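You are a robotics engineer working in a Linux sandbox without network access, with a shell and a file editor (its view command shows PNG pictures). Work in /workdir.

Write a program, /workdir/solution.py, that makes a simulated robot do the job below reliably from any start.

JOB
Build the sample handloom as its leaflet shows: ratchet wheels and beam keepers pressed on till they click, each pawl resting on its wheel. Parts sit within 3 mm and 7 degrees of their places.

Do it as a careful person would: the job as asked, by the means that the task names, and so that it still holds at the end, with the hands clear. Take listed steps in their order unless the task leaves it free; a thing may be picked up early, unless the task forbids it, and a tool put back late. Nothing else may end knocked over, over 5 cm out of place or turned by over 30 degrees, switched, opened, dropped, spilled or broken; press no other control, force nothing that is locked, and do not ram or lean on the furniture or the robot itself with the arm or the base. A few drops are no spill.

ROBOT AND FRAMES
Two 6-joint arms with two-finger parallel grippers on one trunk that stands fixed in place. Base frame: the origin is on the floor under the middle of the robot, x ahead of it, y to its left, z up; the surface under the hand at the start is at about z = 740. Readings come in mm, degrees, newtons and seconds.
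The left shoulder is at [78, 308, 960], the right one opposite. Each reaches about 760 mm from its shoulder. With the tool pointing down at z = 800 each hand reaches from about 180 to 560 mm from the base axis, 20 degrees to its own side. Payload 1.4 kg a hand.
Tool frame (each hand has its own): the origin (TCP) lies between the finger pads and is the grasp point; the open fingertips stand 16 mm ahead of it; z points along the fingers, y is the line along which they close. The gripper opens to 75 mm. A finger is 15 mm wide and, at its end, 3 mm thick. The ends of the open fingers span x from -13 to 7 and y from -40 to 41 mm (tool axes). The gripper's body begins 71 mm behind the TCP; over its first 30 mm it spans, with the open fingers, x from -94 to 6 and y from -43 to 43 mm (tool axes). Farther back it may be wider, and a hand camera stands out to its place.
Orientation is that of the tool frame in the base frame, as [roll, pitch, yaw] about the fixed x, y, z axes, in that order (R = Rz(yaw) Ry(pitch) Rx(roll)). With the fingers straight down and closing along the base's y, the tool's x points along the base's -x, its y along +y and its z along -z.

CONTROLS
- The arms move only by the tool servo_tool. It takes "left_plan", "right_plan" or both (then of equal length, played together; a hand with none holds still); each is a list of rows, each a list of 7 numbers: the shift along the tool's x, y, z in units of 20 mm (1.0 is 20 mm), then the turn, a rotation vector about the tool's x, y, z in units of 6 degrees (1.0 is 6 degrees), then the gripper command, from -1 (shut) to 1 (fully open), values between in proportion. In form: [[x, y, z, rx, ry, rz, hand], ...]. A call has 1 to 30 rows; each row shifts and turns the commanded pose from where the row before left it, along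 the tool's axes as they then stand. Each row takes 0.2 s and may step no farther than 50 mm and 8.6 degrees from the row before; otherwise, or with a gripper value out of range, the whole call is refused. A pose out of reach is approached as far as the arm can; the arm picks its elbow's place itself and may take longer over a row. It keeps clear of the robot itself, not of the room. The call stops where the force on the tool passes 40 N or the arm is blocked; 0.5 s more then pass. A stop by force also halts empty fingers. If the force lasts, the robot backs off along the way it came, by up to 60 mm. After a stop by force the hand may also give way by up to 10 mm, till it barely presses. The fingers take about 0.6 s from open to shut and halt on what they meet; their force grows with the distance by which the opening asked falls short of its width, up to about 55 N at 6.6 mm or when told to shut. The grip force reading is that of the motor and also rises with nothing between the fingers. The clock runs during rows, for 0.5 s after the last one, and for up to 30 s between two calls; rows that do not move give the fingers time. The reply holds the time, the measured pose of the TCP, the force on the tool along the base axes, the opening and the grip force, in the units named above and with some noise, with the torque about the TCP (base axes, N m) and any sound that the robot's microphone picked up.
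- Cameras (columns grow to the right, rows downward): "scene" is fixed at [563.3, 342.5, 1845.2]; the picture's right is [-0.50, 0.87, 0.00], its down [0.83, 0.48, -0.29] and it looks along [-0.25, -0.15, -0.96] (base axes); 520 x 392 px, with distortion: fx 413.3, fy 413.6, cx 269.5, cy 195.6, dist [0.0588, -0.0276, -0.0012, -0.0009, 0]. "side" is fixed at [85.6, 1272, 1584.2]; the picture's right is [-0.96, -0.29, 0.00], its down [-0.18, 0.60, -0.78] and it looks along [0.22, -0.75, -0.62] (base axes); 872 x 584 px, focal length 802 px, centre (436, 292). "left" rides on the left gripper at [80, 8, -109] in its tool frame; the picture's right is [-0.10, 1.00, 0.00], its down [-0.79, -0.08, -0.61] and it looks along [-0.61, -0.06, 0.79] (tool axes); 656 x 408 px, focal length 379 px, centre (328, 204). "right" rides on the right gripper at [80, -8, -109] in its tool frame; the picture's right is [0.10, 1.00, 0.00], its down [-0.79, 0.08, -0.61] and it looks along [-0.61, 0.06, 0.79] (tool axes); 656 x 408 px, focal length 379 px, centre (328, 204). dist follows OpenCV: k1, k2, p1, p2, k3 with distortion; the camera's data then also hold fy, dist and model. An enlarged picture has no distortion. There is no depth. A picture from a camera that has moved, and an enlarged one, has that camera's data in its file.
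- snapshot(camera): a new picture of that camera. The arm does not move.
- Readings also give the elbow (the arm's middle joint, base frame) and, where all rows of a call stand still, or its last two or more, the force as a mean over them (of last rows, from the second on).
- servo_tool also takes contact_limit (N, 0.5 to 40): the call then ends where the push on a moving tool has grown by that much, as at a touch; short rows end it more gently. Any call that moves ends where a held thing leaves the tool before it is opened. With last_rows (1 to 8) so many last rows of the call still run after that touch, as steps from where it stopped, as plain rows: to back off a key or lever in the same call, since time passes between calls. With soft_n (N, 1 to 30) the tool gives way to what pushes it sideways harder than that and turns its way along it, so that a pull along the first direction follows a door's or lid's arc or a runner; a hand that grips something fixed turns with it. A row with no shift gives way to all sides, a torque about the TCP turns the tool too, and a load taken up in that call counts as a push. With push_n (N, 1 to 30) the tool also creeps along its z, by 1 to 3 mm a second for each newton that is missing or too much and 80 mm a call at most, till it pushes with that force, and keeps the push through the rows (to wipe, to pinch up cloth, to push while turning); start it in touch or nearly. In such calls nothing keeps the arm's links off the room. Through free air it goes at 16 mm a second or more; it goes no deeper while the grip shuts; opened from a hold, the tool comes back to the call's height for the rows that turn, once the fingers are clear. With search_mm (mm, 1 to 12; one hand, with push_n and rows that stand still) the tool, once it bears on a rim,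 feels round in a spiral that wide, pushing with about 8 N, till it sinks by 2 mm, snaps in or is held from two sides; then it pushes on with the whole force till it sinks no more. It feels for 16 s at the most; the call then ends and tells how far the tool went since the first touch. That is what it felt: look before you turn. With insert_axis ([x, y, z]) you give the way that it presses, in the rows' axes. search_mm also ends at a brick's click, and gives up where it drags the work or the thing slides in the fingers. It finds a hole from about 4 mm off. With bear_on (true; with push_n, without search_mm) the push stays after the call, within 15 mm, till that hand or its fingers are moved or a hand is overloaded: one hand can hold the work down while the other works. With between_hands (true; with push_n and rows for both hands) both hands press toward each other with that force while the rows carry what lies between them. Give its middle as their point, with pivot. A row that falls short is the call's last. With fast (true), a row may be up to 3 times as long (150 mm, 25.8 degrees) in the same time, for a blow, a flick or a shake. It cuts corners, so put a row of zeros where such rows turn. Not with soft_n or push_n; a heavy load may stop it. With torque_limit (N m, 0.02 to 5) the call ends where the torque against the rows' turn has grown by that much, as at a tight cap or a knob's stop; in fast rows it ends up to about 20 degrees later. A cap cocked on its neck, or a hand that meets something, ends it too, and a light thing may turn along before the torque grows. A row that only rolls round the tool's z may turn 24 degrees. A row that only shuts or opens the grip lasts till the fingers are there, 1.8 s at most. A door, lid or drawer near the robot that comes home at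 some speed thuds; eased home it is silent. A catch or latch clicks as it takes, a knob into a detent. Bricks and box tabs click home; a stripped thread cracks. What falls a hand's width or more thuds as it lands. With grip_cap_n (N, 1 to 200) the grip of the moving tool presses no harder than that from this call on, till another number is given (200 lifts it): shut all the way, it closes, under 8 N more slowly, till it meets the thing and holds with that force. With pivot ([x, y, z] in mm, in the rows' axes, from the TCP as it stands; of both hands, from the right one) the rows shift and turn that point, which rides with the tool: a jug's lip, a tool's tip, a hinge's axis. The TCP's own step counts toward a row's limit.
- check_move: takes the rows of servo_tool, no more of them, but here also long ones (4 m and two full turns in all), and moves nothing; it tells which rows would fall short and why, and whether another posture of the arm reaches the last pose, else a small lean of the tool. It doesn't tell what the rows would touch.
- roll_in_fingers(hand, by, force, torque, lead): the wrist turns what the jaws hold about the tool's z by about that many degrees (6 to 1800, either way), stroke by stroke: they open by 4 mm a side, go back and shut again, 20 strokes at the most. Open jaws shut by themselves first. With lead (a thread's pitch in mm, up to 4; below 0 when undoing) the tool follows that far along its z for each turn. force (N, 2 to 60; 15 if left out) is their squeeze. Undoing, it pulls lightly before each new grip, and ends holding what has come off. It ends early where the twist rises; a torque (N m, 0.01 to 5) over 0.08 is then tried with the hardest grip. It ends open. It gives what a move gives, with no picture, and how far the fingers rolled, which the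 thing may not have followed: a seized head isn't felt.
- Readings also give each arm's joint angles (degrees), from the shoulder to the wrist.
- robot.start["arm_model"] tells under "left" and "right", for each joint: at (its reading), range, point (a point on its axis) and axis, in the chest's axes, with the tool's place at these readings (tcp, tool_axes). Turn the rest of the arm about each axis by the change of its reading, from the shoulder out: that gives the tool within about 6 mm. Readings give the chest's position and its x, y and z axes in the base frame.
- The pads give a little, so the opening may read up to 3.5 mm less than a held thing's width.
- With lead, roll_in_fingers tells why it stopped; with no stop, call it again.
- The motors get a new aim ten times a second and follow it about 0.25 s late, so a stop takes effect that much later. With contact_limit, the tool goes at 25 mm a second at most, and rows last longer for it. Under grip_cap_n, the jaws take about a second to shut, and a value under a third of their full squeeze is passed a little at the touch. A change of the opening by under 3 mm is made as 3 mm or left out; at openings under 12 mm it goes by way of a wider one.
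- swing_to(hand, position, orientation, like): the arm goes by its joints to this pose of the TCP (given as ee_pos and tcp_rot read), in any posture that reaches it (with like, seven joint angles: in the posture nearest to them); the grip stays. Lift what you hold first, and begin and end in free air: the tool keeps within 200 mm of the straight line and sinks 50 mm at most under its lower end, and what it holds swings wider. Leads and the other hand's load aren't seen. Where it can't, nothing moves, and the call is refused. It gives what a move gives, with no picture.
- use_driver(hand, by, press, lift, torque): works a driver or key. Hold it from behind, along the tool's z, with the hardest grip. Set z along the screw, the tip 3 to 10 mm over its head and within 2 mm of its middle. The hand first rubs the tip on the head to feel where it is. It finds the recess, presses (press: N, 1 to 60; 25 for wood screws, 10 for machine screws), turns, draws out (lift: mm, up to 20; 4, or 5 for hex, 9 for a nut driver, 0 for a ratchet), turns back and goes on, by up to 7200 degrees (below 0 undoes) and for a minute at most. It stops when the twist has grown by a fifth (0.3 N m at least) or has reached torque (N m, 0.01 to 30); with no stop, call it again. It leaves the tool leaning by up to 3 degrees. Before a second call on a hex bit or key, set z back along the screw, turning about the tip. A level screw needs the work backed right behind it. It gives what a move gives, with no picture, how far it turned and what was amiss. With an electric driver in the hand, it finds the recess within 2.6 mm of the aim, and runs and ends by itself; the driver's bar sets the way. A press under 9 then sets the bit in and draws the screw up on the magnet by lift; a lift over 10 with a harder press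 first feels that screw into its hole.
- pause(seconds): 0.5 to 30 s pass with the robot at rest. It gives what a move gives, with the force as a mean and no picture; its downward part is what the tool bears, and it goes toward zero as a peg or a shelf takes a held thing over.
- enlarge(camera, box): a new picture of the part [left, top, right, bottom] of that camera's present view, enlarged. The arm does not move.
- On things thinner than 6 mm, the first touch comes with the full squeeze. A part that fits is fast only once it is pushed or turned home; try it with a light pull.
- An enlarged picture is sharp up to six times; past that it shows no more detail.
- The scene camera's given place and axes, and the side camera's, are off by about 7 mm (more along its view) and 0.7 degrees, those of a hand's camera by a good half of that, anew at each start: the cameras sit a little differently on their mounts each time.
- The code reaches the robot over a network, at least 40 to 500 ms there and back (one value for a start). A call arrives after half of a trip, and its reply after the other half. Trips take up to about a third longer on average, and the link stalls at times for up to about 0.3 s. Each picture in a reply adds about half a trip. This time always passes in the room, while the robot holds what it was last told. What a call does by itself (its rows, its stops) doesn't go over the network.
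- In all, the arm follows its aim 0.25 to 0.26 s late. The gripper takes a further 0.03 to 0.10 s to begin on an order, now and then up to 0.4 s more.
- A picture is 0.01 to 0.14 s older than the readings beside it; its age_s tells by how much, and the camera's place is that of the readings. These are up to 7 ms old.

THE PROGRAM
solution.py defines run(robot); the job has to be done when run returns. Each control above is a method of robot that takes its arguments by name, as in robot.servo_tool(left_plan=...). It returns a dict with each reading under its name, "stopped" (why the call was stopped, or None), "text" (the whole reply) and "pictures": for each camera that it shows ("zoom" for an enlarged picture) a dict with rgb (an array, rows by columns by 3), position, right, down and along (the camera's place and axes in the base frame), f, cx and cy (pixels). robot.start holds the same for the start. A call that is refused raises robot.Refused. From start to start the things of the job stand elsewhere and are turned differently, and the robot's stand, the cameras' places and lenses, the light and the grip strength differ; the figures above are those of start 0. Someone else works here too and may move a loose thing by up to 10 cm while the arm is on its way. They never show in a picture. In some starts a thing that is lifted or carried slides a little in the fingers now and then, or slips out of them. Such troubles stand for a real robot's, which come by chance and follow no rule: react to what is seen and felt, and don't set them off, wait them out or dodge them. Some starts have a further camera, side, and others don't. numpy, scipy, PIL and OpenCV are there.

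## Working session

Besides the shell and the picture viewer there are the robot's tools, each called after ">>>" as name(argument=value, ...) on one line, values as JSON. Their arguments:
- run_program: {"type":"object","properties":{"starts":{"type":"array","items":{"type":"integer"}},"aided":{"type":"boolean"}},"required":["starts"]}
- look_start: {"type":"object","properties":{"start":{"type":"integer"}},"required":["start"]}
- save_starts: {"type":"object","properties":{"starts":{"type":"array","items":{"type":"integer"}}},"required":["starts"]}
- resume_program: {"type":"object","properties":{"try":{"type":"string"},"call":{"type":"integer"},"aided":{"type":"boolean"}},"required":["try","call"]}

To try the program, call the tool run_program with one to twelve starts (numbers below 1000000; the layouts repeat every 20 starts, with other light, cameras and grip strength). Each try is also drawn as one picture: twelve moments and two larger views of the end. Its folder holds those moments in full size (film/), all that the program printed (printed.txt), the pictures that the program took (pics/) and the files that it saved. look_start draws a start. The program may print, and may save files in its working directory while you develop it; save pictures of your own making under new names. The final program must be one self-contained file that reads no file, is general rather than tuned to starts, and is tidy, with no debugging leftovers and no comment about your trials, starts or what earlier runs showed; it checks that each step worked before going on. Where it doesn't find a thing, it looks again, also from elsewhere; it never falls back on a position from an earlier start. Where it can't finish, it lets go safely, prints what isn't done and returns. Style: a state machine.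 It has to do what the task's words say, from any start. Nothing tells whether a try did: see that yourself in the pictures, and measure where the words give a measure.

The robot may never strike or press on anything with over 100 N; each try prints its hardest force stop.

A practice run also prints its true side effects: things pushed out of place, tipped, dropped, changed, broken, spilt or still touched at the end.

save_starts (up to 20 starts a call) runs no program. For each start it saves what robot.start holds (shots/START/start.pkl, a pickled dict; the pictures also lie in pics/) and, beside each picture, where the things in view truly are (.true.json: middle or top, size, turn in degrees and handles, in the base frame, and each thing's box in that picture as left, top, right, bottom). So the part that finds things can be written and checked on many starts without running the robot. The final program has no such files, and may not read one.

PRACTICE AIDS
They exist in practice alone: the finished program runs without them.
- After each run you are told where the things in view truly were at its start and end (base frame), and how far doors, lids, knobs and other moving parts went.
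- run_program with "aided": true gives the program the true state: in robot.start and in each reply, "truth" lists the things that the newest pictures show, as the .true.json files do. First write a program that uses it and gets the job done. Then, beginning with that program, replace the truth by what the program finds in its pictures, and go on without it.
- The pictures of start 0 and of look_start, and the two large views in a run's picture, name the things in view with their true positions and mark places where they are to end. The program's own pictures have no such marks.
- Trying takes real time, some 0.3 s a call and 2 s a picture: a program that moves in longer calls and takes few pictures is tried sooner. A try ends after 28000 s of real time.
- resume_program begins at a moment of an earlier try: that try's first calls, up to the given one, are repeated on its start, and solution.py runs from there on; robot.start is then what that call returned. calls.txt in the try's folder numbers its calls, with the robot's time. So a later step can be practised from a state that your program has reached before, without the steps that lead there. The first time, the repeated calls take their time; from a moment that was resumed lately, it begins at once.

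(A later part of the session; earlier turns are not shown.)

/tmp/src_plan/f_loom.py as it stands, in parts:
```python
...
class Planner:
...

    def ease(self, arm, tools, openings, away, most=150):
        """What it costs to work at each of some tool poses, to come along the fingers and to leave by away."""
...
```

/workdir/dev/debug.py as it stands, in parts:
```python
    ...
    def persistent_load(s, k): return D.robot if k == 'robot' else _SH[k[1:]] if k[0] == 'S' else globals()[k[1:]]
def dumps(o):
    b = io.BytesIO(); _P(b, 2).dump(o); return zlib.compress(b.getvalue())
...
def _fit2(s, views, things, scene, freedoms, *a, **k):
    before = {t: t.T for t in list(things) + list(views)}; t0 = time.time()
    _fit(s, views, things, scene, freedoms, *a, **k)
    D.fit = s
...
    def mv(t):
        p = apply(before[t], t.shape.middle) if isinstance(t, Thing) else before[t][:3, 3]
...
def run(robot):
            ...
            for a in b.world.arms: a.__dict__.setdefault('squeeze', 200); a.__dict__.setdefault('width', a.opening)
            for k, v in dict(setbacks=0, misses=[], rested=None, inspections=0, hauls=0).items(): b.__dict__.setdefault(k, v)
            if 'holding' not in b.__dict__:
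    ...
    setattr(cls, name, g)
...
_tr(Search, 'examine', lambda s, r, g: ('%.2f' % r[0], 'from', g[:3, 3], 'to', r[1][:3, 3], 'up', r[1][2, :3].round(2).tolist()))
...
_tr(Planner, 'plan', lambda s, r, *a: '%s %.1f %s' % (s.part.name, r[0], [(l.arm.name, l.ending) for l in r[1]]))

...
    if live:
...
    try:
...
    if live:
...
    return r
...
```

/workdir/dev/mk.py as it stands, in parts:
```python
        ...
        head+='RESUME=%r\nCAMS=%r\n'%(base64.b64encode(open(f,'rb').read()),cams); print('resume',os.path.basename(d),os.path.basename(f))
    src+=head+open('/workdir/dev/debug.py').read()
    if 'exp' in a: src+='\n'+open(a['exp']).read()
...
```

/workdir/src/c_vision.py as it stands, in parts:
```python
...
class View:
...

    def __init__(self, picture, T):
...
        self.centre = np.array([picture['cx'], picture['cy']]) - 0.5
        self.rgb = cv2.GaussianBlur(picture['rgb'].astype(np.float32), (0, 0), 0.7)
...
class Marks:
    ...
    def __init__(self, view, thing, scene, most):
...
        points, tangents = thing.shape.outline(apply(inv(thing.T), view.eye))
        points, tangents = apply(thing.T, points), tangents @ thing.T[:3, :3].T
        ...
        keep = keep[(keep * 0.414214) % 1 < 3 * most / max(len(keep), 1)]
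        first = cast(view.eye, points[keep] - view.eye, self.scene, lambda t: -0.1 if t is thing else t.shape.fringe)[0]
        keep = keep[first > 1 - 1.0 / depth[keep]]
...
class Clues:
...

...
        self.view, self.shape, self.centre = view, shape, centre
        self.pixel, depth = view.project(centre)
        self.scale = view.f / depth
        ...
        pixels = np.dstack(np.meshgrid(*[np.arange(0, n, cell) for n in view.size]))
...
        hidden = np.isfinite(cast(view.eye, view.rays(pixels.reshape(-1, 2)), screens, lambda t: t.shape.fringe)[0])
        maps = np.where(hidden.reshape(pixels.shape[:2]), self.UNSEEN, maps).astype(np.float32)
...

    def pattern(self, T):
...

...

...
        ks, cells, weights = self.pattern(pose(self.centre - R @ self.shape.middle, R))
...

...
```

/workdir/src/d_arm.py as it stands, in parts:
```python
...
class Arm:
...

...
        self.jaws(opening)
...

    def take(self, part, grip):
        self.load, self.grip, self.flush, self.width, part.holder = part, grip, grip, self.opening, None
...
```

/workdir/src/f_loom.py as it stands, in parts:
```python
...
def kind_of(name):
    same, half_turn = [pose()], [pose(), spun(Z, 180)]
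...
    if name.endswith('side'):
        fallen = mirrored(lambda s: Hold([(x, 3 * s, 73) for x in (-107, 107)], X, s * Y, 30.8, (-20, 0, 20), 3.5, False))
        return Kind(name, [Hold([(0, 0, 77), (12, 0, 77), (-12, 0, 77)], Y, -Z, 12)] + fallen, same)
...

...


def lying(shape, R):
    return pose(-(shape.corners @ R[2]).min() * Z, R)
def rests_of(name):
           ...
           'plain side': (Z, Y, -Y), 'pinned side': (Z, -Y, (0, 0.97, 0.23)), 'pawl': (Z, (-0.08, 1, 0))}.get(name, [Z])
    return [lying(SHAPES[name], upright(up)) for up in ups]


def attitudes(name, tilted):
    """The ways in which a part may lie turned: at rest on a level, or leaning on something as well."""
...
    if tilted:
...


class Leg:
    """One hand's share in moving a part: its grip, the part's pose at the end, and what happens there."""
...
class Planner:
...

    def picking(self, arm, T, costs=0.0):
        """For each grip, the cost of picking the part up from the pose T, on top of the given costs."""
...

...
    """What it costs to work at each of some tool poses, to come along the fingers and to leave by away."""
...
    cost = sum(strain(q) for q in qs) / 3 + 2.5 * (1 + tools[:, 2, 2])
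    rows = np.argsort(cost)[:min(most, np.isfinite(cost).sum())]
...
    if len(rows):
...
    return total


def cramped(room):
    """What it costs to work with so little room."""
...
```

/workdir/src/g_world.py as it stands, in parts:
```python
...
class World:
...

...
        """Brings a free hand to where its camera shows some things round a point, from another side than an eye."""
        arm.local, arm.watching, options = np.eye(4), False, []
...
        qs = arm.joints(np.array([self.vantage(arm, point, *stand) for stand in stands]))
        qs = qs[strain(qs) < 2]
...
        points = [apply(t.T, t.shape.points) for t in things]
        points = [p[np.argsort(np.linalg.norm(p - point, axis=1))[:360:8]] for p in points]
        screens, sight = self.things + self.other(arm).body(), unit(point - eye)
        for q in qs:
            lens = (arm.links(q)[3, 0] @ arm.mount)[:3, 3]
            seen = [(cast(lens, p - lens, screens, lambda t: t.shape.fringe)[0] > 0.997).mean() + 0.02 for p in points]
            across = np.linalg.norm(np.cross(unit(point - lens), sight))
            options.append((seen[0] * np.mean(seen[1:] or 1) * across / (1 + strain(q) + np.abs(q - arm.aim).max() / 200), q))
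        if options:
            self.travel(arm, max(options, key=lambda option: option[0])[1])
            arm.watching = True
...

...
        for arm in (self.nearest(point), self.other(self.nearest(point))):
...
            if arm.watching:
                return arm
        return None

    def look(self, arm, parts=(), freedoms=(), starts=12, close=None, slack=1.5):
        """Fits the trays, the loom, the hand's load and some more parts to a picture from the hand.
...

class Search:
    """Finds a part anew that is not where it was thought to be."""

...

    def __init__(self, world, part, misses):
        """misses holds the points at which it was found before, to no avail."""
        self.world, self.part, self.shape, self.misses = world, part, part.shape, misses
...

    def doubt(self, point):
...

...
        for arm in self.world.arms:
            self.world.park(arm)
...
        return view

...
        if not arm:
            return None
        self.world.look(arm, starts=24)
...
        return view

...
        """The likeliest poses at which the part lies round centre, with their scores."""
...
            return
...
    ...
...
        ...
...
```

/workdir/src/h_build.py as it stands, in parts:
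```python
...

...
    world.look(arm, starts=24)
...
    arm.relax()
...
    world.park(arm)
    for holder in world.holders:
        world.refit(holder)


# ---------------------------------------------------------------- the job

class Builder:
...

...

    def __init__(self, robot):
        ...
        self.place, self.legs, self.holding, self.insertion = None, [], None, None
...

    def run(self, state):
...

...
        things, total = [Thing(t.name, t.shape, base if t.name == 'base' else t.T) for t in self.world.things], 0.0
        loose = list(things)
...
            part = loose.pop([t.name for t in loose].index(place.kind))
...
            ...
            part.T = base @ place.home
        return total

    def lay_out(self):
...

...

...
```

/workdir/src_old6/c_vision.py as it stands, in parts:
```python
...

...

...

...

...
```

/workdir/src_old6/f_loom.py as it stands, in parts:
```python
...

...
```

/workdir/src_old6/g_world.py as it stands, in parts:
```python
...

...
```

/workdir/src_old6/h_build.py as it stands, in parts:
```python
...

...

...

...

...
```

```bash
cd /workdir && python3 - <<'E'
exec(open('dev/ed.py').read())
# ---- views carry what hides them
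sub(C,'''    """A picture with the pose T of its camera (x right, y down, z ahead)."""

    def __init__(self, picture, T):
        self.T, self.f = T, picture['f']
''','''    """A picture with the pose T of its camera (x right, y down, z ahead). screens holds what hides things in it alone."""

    def __init__(self, picture, T):
        self.T, self.f, self.screens = T, picture['f'], []
''')
sub(C,'''        self.view, self.thing, self.scene = view, thing, scene
''','''        self.view, self.thing, self.scene = view, thing, scene + view.screens
''')
sub(C,"points[keep] - view.eye, scene, lambda t: -0.1","points[keep] - view.eye, self.scene, lambda t: -0.1")
sub(C,'''    def __init__(self, view, known, shape, centre):
        self.view, self.shape, self.centre = view, shape, centre
''','''    def __init__(self, view, known, shape, centre, span):
        """The shape will be sought up to span mm from centre."""
        self.view, self.shape, self.centre = view, shape, centre
''')
sub(C,'''        screens = [t for t in known if t.name not in FLOORS and t.name != 'table']
''','''        screens = [t for t in known + view.screens if t.name not in FLOORS and t.name != 'table']
''')
sub(C,'''        self.maps = np.where(hidden.reshape(pixels.shape[:2]), self.UNSEEN, maps).astype(np.float32)
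''','''        maps = np.where(hidden.reshape(pixels.shape[:2]), self.UNSEEN, maps).astype(np.float32)
        self.span, extent = (int(size * self.scale / cell) + 1 for size in (span, 2 * shape.reach))
        self.edge = self.span + extent + int(np.abs(self.pixel - np.clip(self.pixel, 0, view.size)).max() / cell) + 2
        self.maps = np.pad(maps, [(0, 0), (self.edge,) * 2, (self.edge,) * 2])
''')
cut(C,'    def match(self, attitudes, span):',None,'''    def cells(self, points):
        """Where some points lie in a chart."""
        shifts = (self.view.project(points)[0] - self.pixel) / self.cell
        return tuple((shifts.round().astype(int).clip(-self.span, self.span) + self.span).T[::-1])

    def chart(self, R):
        """How well the shape shows, turned by R, with its middle in each cell round the centre."""
        ks, cells, weights = self.pattern(pose(self.centre - R @ self.shape.middle, R))
        size = 2 * self.span + 1
        return sum(weight * self.maps[k, i:i + size, j:j + size]
                   for k, (j, i), weight in zip(ks, cells + self.edge - self.span, weights))

    def ray(self, chart):
        """The ray through the best cell of a chart."""
        shift = np.array(np.unravel_index(chart.argmax(), chart.shape)[::-1]) - self.span
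        return unit(self.view.rays(self.pixel + shift * self.cell))
''')
cut(F,'def attitudes(name, tilted):','class Leg:','''def attitudes(name, tilted):
    """The ways in which a part may lie turned: at rest on a level, or leaning on something as well."""
    shape, rests = SHAPES[name], [T[:3, :3] for T in rests_of(name)]
    if tilted:
        ups = [turn(Z, 137.5 * k) @ turn(Y, math.degrees(math.acos(1 - (k + 0.5) / 20))) @ Z for k in range(40)]
        rests += [upright(up / np.maximum(shape.high - shape.low, 40) ** 0.75) for up in ups]
    return np.vstack([turns(Z, np.arange(0, 360, np.clip(400 / shape.reach, 4, 12))) @ R for R in rests])


''')
sub(F,'''def lying(shape, R):''','''def upright(up):
    return Rotation.align_vectors([Z], [unit(up)])[0].as_matrix()


def lying(shape, R):''')
sub(F,"lying(SHAPES[name], Rotation.align_vectors([Z], [unit(up)])[0].as_matrix())","lying(SHAPES[name], upright(up))")
# ---- watching
cut(G,'    def watch(self, arm, point, things, eye):','    def look(self','''    def watch(self, arm, point, things, eye, slopes=(12, 25, 38, 52, 68)):
        """Brings a free hand to where its camera shows some things round a point, from another side than an eye."""
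        arm.local, arm.watching, options = np.eye(4), False, []
        stands = itertools.product(range(-100, 101, 20), slopes, (250, 320, 400, 480, 560, 640))
        qs = arm.joints(np.array([self.vantage(arm, point, *stand) for stand in stands]))
        qs = qs[strain(qs) < 2]
        qs = qs[self.mover(arm, OPEN).room(qs, 24.0) > 23] if len(qs) else qs
        points = [apply(t.T, t.shape.points) for t in things]
        points = [p[np.argsort(np.linalg.norm(p - point, axis=1))[:360:8]] for p in points]
        screens, sight = self.things + self.other(arm).body(), unit(point - eye)
        for q in qs:
            lens = (arm.links(q)[3, 0] @ arm.mount)[:3, 3]
            seen = [(cast(lens, p - lens, screens, lambda t: t.shape.fringe)[0] > 0.997).mean() + 0.02 for p in points]
            across = np.linalg.norm(np.cross(unit(point - lens), sight))
            options.append((seen[0] * np.mean(seen[1:] or 1) * across / (1 + strain(q) + np.abs(q - arm.aim).max() / 200), q))
        if options:
            self.travel(arm, max(options, key=lambda option: option[0])[1])
            arm.watching = True
            if arm.asked < OPEN:
                arm.jaws(OPEN)

    def show(self, point, thing, eye=None):
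        """Has one hand watch a thing round a point, with the other one parked. Tells which, if either can."""
        for arm in (self.nearest(point), self.other(self.nearest(point))):
            self.park(self.other(arm))
            self.watch(arm, point, [thing], self.overhead[:3, 3] if eye is None else eye, (35, 45, 55, 68))
            if arm.watching:
                return arm
        return None

''')
cut(G,'class Search:',None,'''class Search:
    """Finds a part anew that is not where it was thought to be."""

    TILE, LIKELY, SURE = 240.0, 0.45, 0.6

    def __init__(self, world, part, misses):
        """misses holds the points at which it was found before, to no avail."""
        self.world, self.part, self.shape, self.misses = world, part, part.shape, misses
        self.known, self.last = [t for t in world.things if t is not part], part.T
        self.middle = np.r_[apply(part.T, self.shape.middle)[:2], TABLE + 15]

    def doubt(self, point):
        """Grows for each miss at a point, and far from the trays, the base and where the part was last."""
        far = min(np.linalg.norm(point - self.middle), *(t.shape.depth(apply(inv(t.T), [point]))[0] for t in self.world.holders))
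        return 0.08 * sum(np.linalg.norm(point - miss) < 12 for miss in self.misses) + max(far - 50, 0) / 400

    def from_above(self, point, size):
        for arm in self.world.arms:
            self.world.park(arm)
        view = self.world.zoomed('scene', self.world.overhead, point, size)
        view.screens = self.world.bodies()
        return view

    def from_hand(self, point, size, eye=None):
        arm = self.world.show(point, Thing(self.part.name, self.shape, pose(point - self.shape.middle)), eye)
        if not arm:
            return None
        self.world.look(arm, starts=24)
        view = self.world.zoomed(arm.name, arm.tool @ arm.mount, point, size)
        view.screens = arm.body()[:3]
        return view

    def guesses(self, seeing, centre):
        """The likeliest poses at which the part lies round centre, with their scores."""
        view = seeing(centre, self.TILE + 2.2 * self.shape.reach)
        if not view:
            return
        clues = Clues(view, self.known, self.shape, centre, 0.55 * self.TILE)
        for R in attitudes(self.part.name, False):
            chart = clues.chart(R)
            ray, height = clues.ray(chart), -((self.shape.corners - self.shape.middle) @ R[2]).min()
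            point = view.eye + ray * (min(cast(view.eye, ray[None], self.known)[0][0], 2000) + height / min(ray[2], -0.1))
            if np.linalg.norm(point - centre) < self.TILE:
                yield chart.max() - self.doubt(point), pose(point - R @ self.shape.middle, R)

    def candidates(self, views, point):
        """Some poses round a point, unlike each other, that agree with the views."""
        shape, span = self.shape, 21 + self.shape.reach / 8
        clues = [Clues(view, self.known, shape, point, 1.5 * span) for view in views]
        grid = point + span * np.array(list(itertools.product(np.linspace(-1, 1, 19), repeat=3)))
        grid = grid[grid[:, 2] > TABLE + 3]
        cells, Rs, found, poses = [c.cells(grid) for c in clues], attitudes(self.part.name, True), [], []
        for R in Rs[np.argsort([-clues[0].chart(R).max() for R in Rs])[:400]]:
            scores = sum(c.chart(R)[where] for c, where in zip(clues, cells))
            found.append((scores.max(), pose(grid[scores.argmax()] - R @ shape.middle, R)))
        for _, T in sorted(found, key=lambda option: -option[0]):
            if len(poses) < 10 and all(shape.depth(apply(inv(T) @ other, shape.corners)).max() > 3 for other in poses):
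                poses.append(T)
        return poses

    def freedom(self):
        half = (self.shape.high - self.shape.low) / 2
        return Freedom([self.part], apply(self.part.T, self.shape.middle), 2.5, 180 / np.sqrt(half @ half - half ** 2), self.part.T[:3, :3])

    def polish(self, views, T, jolt=0.0):
        """Fits the part to the views, from about the pose T. Tells how well it fits and rests on things, and its pose."""
        part, cameras = self.part, [view.T for view in views]
        part.T = T
        self.freedom().move(jolt * np.ones(6))
        fit = Fit(views, [part], self.world.things, [self.freedom()] + [Freedom([v], v.eye, 0.8, 0) for v in views[1:]], 16, 140)
        shares = [(marks.trust > 0.55).sum() / (len(marks.trust) + 8) for marks in fit.marks if len(marks.trust) > 8]
        for view, view.T in zip(views, cameras):
            pass
        gap = Obstacles(self.known).room([(self.shape, part.T[None])], 30.0)[0]
        return sum(shares) / max(len(shares), 2) - max(abs(gap) - 2, 0) / 25, part.T

    def identify(self, views, guess):
        """The best of the poses round a guess, with its score."""
        options = [self.polish(views, T) for T in [guess] + self.candidates(views, apply(guess, self.shape.middle))]
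        rng = np.random.default_rng(0)
        for k in range(18):
            options.sort(key=lambda option: -option[0])
            options.append(self.polish(views, options[k % 3][1], rng.normal(size=6) * (k > 2)))
        score, T = max(options, key=lambda option: option[0])
        return score - self.doubt(apply(T, self.shape.middle)), T

    def examine(self, guess):
        """Looks at a place from above, and with a hand from two sides."""
        point, size, self.part.T = apply(guess, self.shape.middle), 2 * self.shape.reach + 80, guess
        views = [self.from_above(point, size)]
        for _ in range(2):
            views += filter(None, [self.from_hand(point, size, views[-1].eye)])
        return self.identify(views, guess) if len(views) > 1 else (0.0, guess)

    def run(self):
        """Looks round where the part was last, then all over the table, and at last with the hands. Tells whether it found it."""
        world, across = self.world, unit(np.cross(self.world.overhead[:3, 0], Z))
        tiles = [self.middle + self.TILE * (i * across + j * np.cross(across, Z)) for i in range(-5, 6) for j in range(-5, 6)]
        tiles = sorted((p for p in tiles if p[0] > 80 and np.linalg.norm(p - world.nearest(p).nominal[:3, 3]) < 720),
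                       key=lambda p: np.linalg.norm(p - self.middle))
        best, tried, guesses = (0.0, self.last), [], [(self.LIKELY + 0.1, self.last)] * (self.last[2, 3] < TABLE + 130)
        for seeing, centres in ((self.from_above, tiles[:1]), (self.from_above, tiles[1:]), (self.from_hand, tiles[:9])):
            guesses += [guess for centre in centres for guess in self.guesses(seeing, centre)]
            enough = len(tried) + (2 if len(centres) == 1 else 4)
            for score, T in sorted(guesses, key=lambda guess: -guess[0]):
                point = apply(T, self.shape.middle)
                fresh = all(np.linalg.norm(point - other) > 20 for other in tried)
                if fresh and score >= self.LIKELY and len(tried) < enough and best[0] < self.SURE + 0.1:
                    tried.append(point)
                    best = max(best, self.examine(T), key=lambda option: option[0])
            if best[0] > self.SURE:
                break
        self.part.T = best[1] if best[0] > self.SURE else self.last
        return best[0] > self.SURE
''')
sub(G,'''        for view, view.T in zip(views, cameras):
            pass
''','''        for view, camera in zip(views, cameras):
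            view.T = camera
''')
sub(H,"Search(world, part, self.misses).run(part.T)","Search(world, part, self.misses).run()")
# ---- hauling
sub(F,'''    if name.endswith('side'):
        fallen''','''    if name == 'base':
        return Kind(name, [Hold([(x, 98.25, -10) for x in (0, 50, -50, 100, -100)], Y, -Z, 13.5, (-20, 0, 20), 4.0)], half_turn)
    if name.endswith('side'):
        fallen''')
cut(F,'    def ease(self, arm, tools, openings, away, most=150):','    def picking(self','')
sub(F,'''def cramped(room):''','''def working(arm, things, tools, openings, away, most=150):
    """What it costs to work at each of some tool poses, to come along the fingers and to leave by away."""
    qs = [arm.joints(T) for T in (tools, tools @ pose(-Planner.BACK * Z), shifted(tools, away))]
    cost = sum(strain(q) for q in qs) / 3 + 2.5 * (1 + tools[:, 2, 2])
    rows = np.argsort(cost)[:min(most, np.isfinite(cost).sum())]
    total = np.full(len(cost), np.inf)
    if len(rows):
        room = Mover(arm, things, np.tile(openings[rows], 3)).room(np.vstack([q[rows] for q in qs]), 8.0)
        total[rows] = cost[rows] + cramped(room.reshape(3, -1).min(0))
    return total


def cramped(room):''')
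s=open(F).read()
import re
s=re.sub(r'self\.ease\((arm|held\.arm|leg\.arm), ',r'working(\1, self.things, ',s); open(F,'w').write(s)
sub(D,'''    def take(self, part, grip):''','''    def seize(self, goal, opening, width):
        """Brings the fingers to a pose and shuts them. Tells whether they met something of that width."""
        self.jaws(opening)
        self.settle(goal @ pose(-18 * Z), 1.5)
        self.settle(goal)
        self.jaws(0)
        return -5 < self.opening - width < 2.5

    def take(self, part, grip):''')
cut(H,'''        arm, goal = leg.arm, part.T @ leg.tool
''','''            raise Setback(f'the fingers missed''','''        arm = leg.arm
        if not arm.seize(part.T @ leg.tool, leg.opening, leg.width):
''')
sub(H,'''# ---------------------------------------------------------------- the job
''','''def haul(world, goal):
    """Draws the base along the table to about a pose, by one of its ledges."""
    base, kind = world.base, kind_of('base')
    things = [t for t in world.things if t is not base]
    costs = np.array([kind.costs + sum(working(arm, things, T @ kind.tools, kind.openings, Planner.LIFT * Z) for T in (base.T, goal))
                      for arm in world.arms])
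    if not np.isfinite(costs.min()):
        raise Setback('there is no way to take hold of the base')
    side, k = np.unravel_index(costs.argmin(), costs.shape)
    arm, tool, opening = world.arms[side], kind.tools[k], kind.openings[k]
    world.reach(arm, base.T @ tool @ pose(-Planner.BACK * Z))
    world.look(arm, starts=24)
    if not arm.seize(base.T @ tool, opening, kind.widths[k]):
        raise Setback('the fingers missed the base')
    grip, pull = inv(arm.tool) @ base.T, unit(goal[:3, 3] - base.T[:3, 3])
    for step, T in enumerate(line(arm.tool, goal @ inv(grip), 10.0)):
        arm.bear(T, [(T[:3, 3], min(step + 1, 4) * pull + 1.5 * Z)])
    arm.relax()
    moved = arm.tool @ grip
    base.T = flat(*moved[:2, 3], base.T[2, 3], heading(moved))
    arm.let_go(opening)
    world.park(arm)
    for holder in world.holders:
        world.refit(holder)


# ---------------------------------------------------------------- the job
''')
cut(H,'    def effort(self, base):','    def choose(self):','''    def effort(self, base, whole=True):
        """What it would cost to build the loom with the base at a pose: the whole work, or just putting the parts in."""
        things, total = [Thing(t.name, t.shape, base if t.name == 'base' else t.T) for t in self.world.things], 0.0
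        loose = list(things)
        for place in itertools.takewhile(lambda _: whole or total < self.HOPELESS, self.places):
            part = loose.pop([t.name for t in loose].index(place.kind))
            planner = Planner(self.world.arms, things, part, place, base)
            total += min(planner.plan()[0] if whole else np.min(list(planner.last_costs.values())), self.HOPELESS)
            part.T = base @ place.home
        return total

    def lay_out(self):
        """The base is alike both ways round, so the pinned side goes where the hands work best."""
        base = self.world.base
        effort, base.T = min(((self.effort(T), T) for T in base.T @ kind_of('base').alike), key=lambda option: option[0])
        return self.choose if effort < self.HOPELESS or self.hauls > 2 else self.draw_near

    def draw_near(self):
        """Moves the base to where the hands can work all round it. The trays tell how near the table surely reaches."""
        world, base, options = self.world, self.world.base, []
        trays = [t for t in world.holders if t is not base]
        edge = min(apply(t.T, t.shape.corners)[:, 0].min() for t in trays)
        for nearer, turned in itertools.product(range(25, 151, 25), (-15, 0, 15)):
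            goals = [shifted(base.T @ spun(Z, turned), (-nearer, aside, 0)) for aside in (0, 12, -12, 25, -25)]
            rooms = [Obstacles(trays).room([(base.shape, line(base.T, goal, 20.0))], 8.0).min() for goal in goals]
            goal = goals[np.argmax(rooms)]
            overhang = max(edge - apply(goal, base.shape.corners)[:, 0].min(), 0)
            if max(rooms) > 3 and overhang < 110:
                effort = min(self.effort(T, whole=False) for T in goal @ kind_of('base').alike)
                options.append((effort + overhang / 15 + nearer / 60 + abs(turned) / 15, goal))
        cost, goal = min(options, key=lambda option: option[0], default=(np.inf, None))
        if cost > self.HOPELESS:
            return self.choose
        self.hauls += 1
        haul(world, goal)
        return self.lay_out

''')
sub(H,"    PATIENCE = 8\n","    PATIENCE, HOPELESS = 8, 1000.0\n")
sub(H,"        self.setbacks, self.misses, self.rested, self.inspections = 0, [], None, 0\n","        self.setbacks, self.misses, self.rested, self.hauls, self.inspections = 0, [], None, 0, 0\n")
sub('dev/debug.py',"rested=None, inspections=0","rested=None, inspections=0, hauls=0")
sub('dev/debug.py',"_tr(Search, 'guesses', lambda s, r, v, c: (c, ['%.2f %s' % (x, T[:3, 3]) for x, T in r[:1]]))","_tr(Search, 'guesses', lambda s, r, v, c: (c, ['%.2f %s' % (x, T[:3, 3]) for x, T in sorted(r, key=lambda g: -g[0])[:1]]))")
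sub('dev/debug.py',"_tr(Builder, 'effort', lambda s, r, T: '%.0f %.0f' % (heading(T), r))","_tr(Builder, 'effort', lambda s, r, T: '%s %.0f %.1f' % (T[:2, 3], heading(T), r))")
open('dev/debug.py','a').write('''
_ident = Search.identify
def _ident2(s, views, guess):
    live, D.live, quiet = D.live, False, getattr(D, 'quiet', False)
    if live:
        pack = [(dict(v.__dict__, rgb=None), cv2.imencode('.png', v.rgb.round().astype(np.uint8))[1]) for v in views]
        open('ident%04d.pk' % D.n, 'wb').write(dumps((s, pack, guess, D.robot.truth)))
    D.quiet = True; t0 = time.time()
    try:
        r = _ident(s, views, guess); keep = s.part.T; s.polish(views, r[1]); s.part.T = keep
    finally: D.live, D.quiet = live, quiet
    if live:
        log('   ident %.0fs' % (time.time() - t0), [(int((m.trust > .55).sum()), len(m.trust)) for m in D.fit.marks])
        cv2.imwrite('z_id%04d.jpg' % D.n, np.hstack([cv2.resize(overlay(D.fit, v), (int(300 * v.size[0] / v.size[1]), 300)) for v in views]), [1, 80])
    return r
Search.identify = _ident2
''')
sub('dev/debug.py',"""    before = {t: t.T for t in list(things) + list(views)}; t0 = time.time()
    _fit(s, views, things, scene, freedoms, *a, **k)
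""","""    before = {t: t.T for t in list(things) + list(views)}; t0 = time.time()
    _fit(s, views, things, scene, freedoms, *a, **k)
    D.fit = s
    if getattr(D, 'quiet', False): return
""")
E
grep -n "working(" src/f_loom.py | cut -c1-170; grep -n "crossing\|\.ease(" src/*.py; python3 dev/mk.py stop=False
```

```text
200:        costs[ks] += working(arm, self.things, T @ kind.tools[ks], kind.openings[ks], self.LIFT * Z, 300)
207:        cost = working(arm, self.things, every[first], np.repeat(openings, len(self.goals))[first], self.out)
287:            costs = working(held.arm, self.things, spots @ held.tool, np.full(len(spots), held.opening), self.LIFT * Z)
308:            costs = [cost + working(leg.arm, self.things, (spots[k] @ leg.tool)[None], np.array([leg.opening]), self.LIFT * Z)[0]
315:def working(arm, things, tools, openings, away, most=150):
src/h_build.py:537:        insertion.ease()
2562 lines
```

```bash
cd /workdir && cat > dev/x10.py <<'E'
def drive(b, st, until, most=3):
    while st and st.__name__ not in until:
        try: st = st()
        except Setback as e:
            b.setbacks += 1; st = b.recover
            if b.setbacks > most: return None
    return st
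def EXPERIMENT(b, name):
    if not drive(b, b.rise, ('choose',)): return
    w = b.world; tray = w.named('fittings tray')[0]
    view = w.zoomed('scene', w.overhead, apply(tray.T, (0, -98, 30)), 280)
    fit = Fit([view], w.riders(tray), w.things + w.bodies(), [w.sliding(tray, 3, 1)], 24)
    log('KEEPERS', ['%.2f' % fit.support[k] for k in w.named('keeper')])
    k = min(w.named('keeper'), key=fit.support.get)
    if fit.support[k] > 0.62: return
    b.place = b.steps[3][3]; b.place.part = k; b.setbacks = 0
    st = drive(b, b.plan, ('carry',))
    log('RESULT', st and st.__name__, b.setbacks)
E
python3 dev/mk.py exp=dev/x10.py && cat > dev/t.py <<'E'
exec(open('dev/envd.py').read())
b=state('043_start4',567); w=b.world; part=b.part
w2,a,k=relook('043_start4',575)
R=Replay('043_start4',573); vs=[View(R._next()['pictures']['zoom'],w2.overhead)]
D.robot.n=574; w2.look(*a,**k); arm=a[0]; vs.append(View(D.robot._next()['pictures']['zoom'],arm.tool@arm.mount)); vs[1].screens=arm.body()[:3]
part=[t for t in w2.named('rail') if t not in w2.built][0]
S=Search(w2,part,[]); t0=time.time(); r=S.identify(vs,part.T); print(r[0],apply(r[1],part.shape.middle),r[1][2,:3].round(2).tolist(),time.time()-t0)
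cv2.imwrite('v/a.png',np.hstack([cv2.resize(overlay(D.fit, v), (int(400 * v.size[0] / v.size[1]), 400)) for v in vs]))
E
sed -i "s/^def dumps(o):/View.screens = []\ndef dumps(o):/" dev/debug.py; python3 dev/t.py
```

```text
2581 linesTraceback (most recent call last):
  File "/workdir/dev/t.py", line 4, in <module>
    R=Replay('043_start4',573); vs=[View(R._next()['pictures']['zoom'],w2.overhead)]
                                         ~~~~~~~~~~~~~~~~~~~~~^^^^^^^^
KeyError: 'zoom'
```

```bash
cd /workdir && sed -i "s/R=Replay('043_start4',573)/R=Replay('043_start4',572)/" dev/t.py && tail -90 runs/043_start4/piclist.txt | head -12 | tr '\n' ' '; python3 dev/t.py
```

```text
208 239 240 241 321 322 323 327 340 342 350 352    fit 1 sc 171 cam [ 0.2  3.2 -2.5] 0.5 | base 0.75/133 [ 0.  -0.4  0. ] 0.0 | frame tray 0.73/156 [ 0.3 -0.3  0. ] 0.1 | plain side 0.85/101  | pinned side 0.81/156  | post 0.83/29  | rail 0.98/111  0.4s
0.7792930528375734 [377.9 524.  779.5] [-0.01, -0.37, 0.93] 6.684761047363281
```

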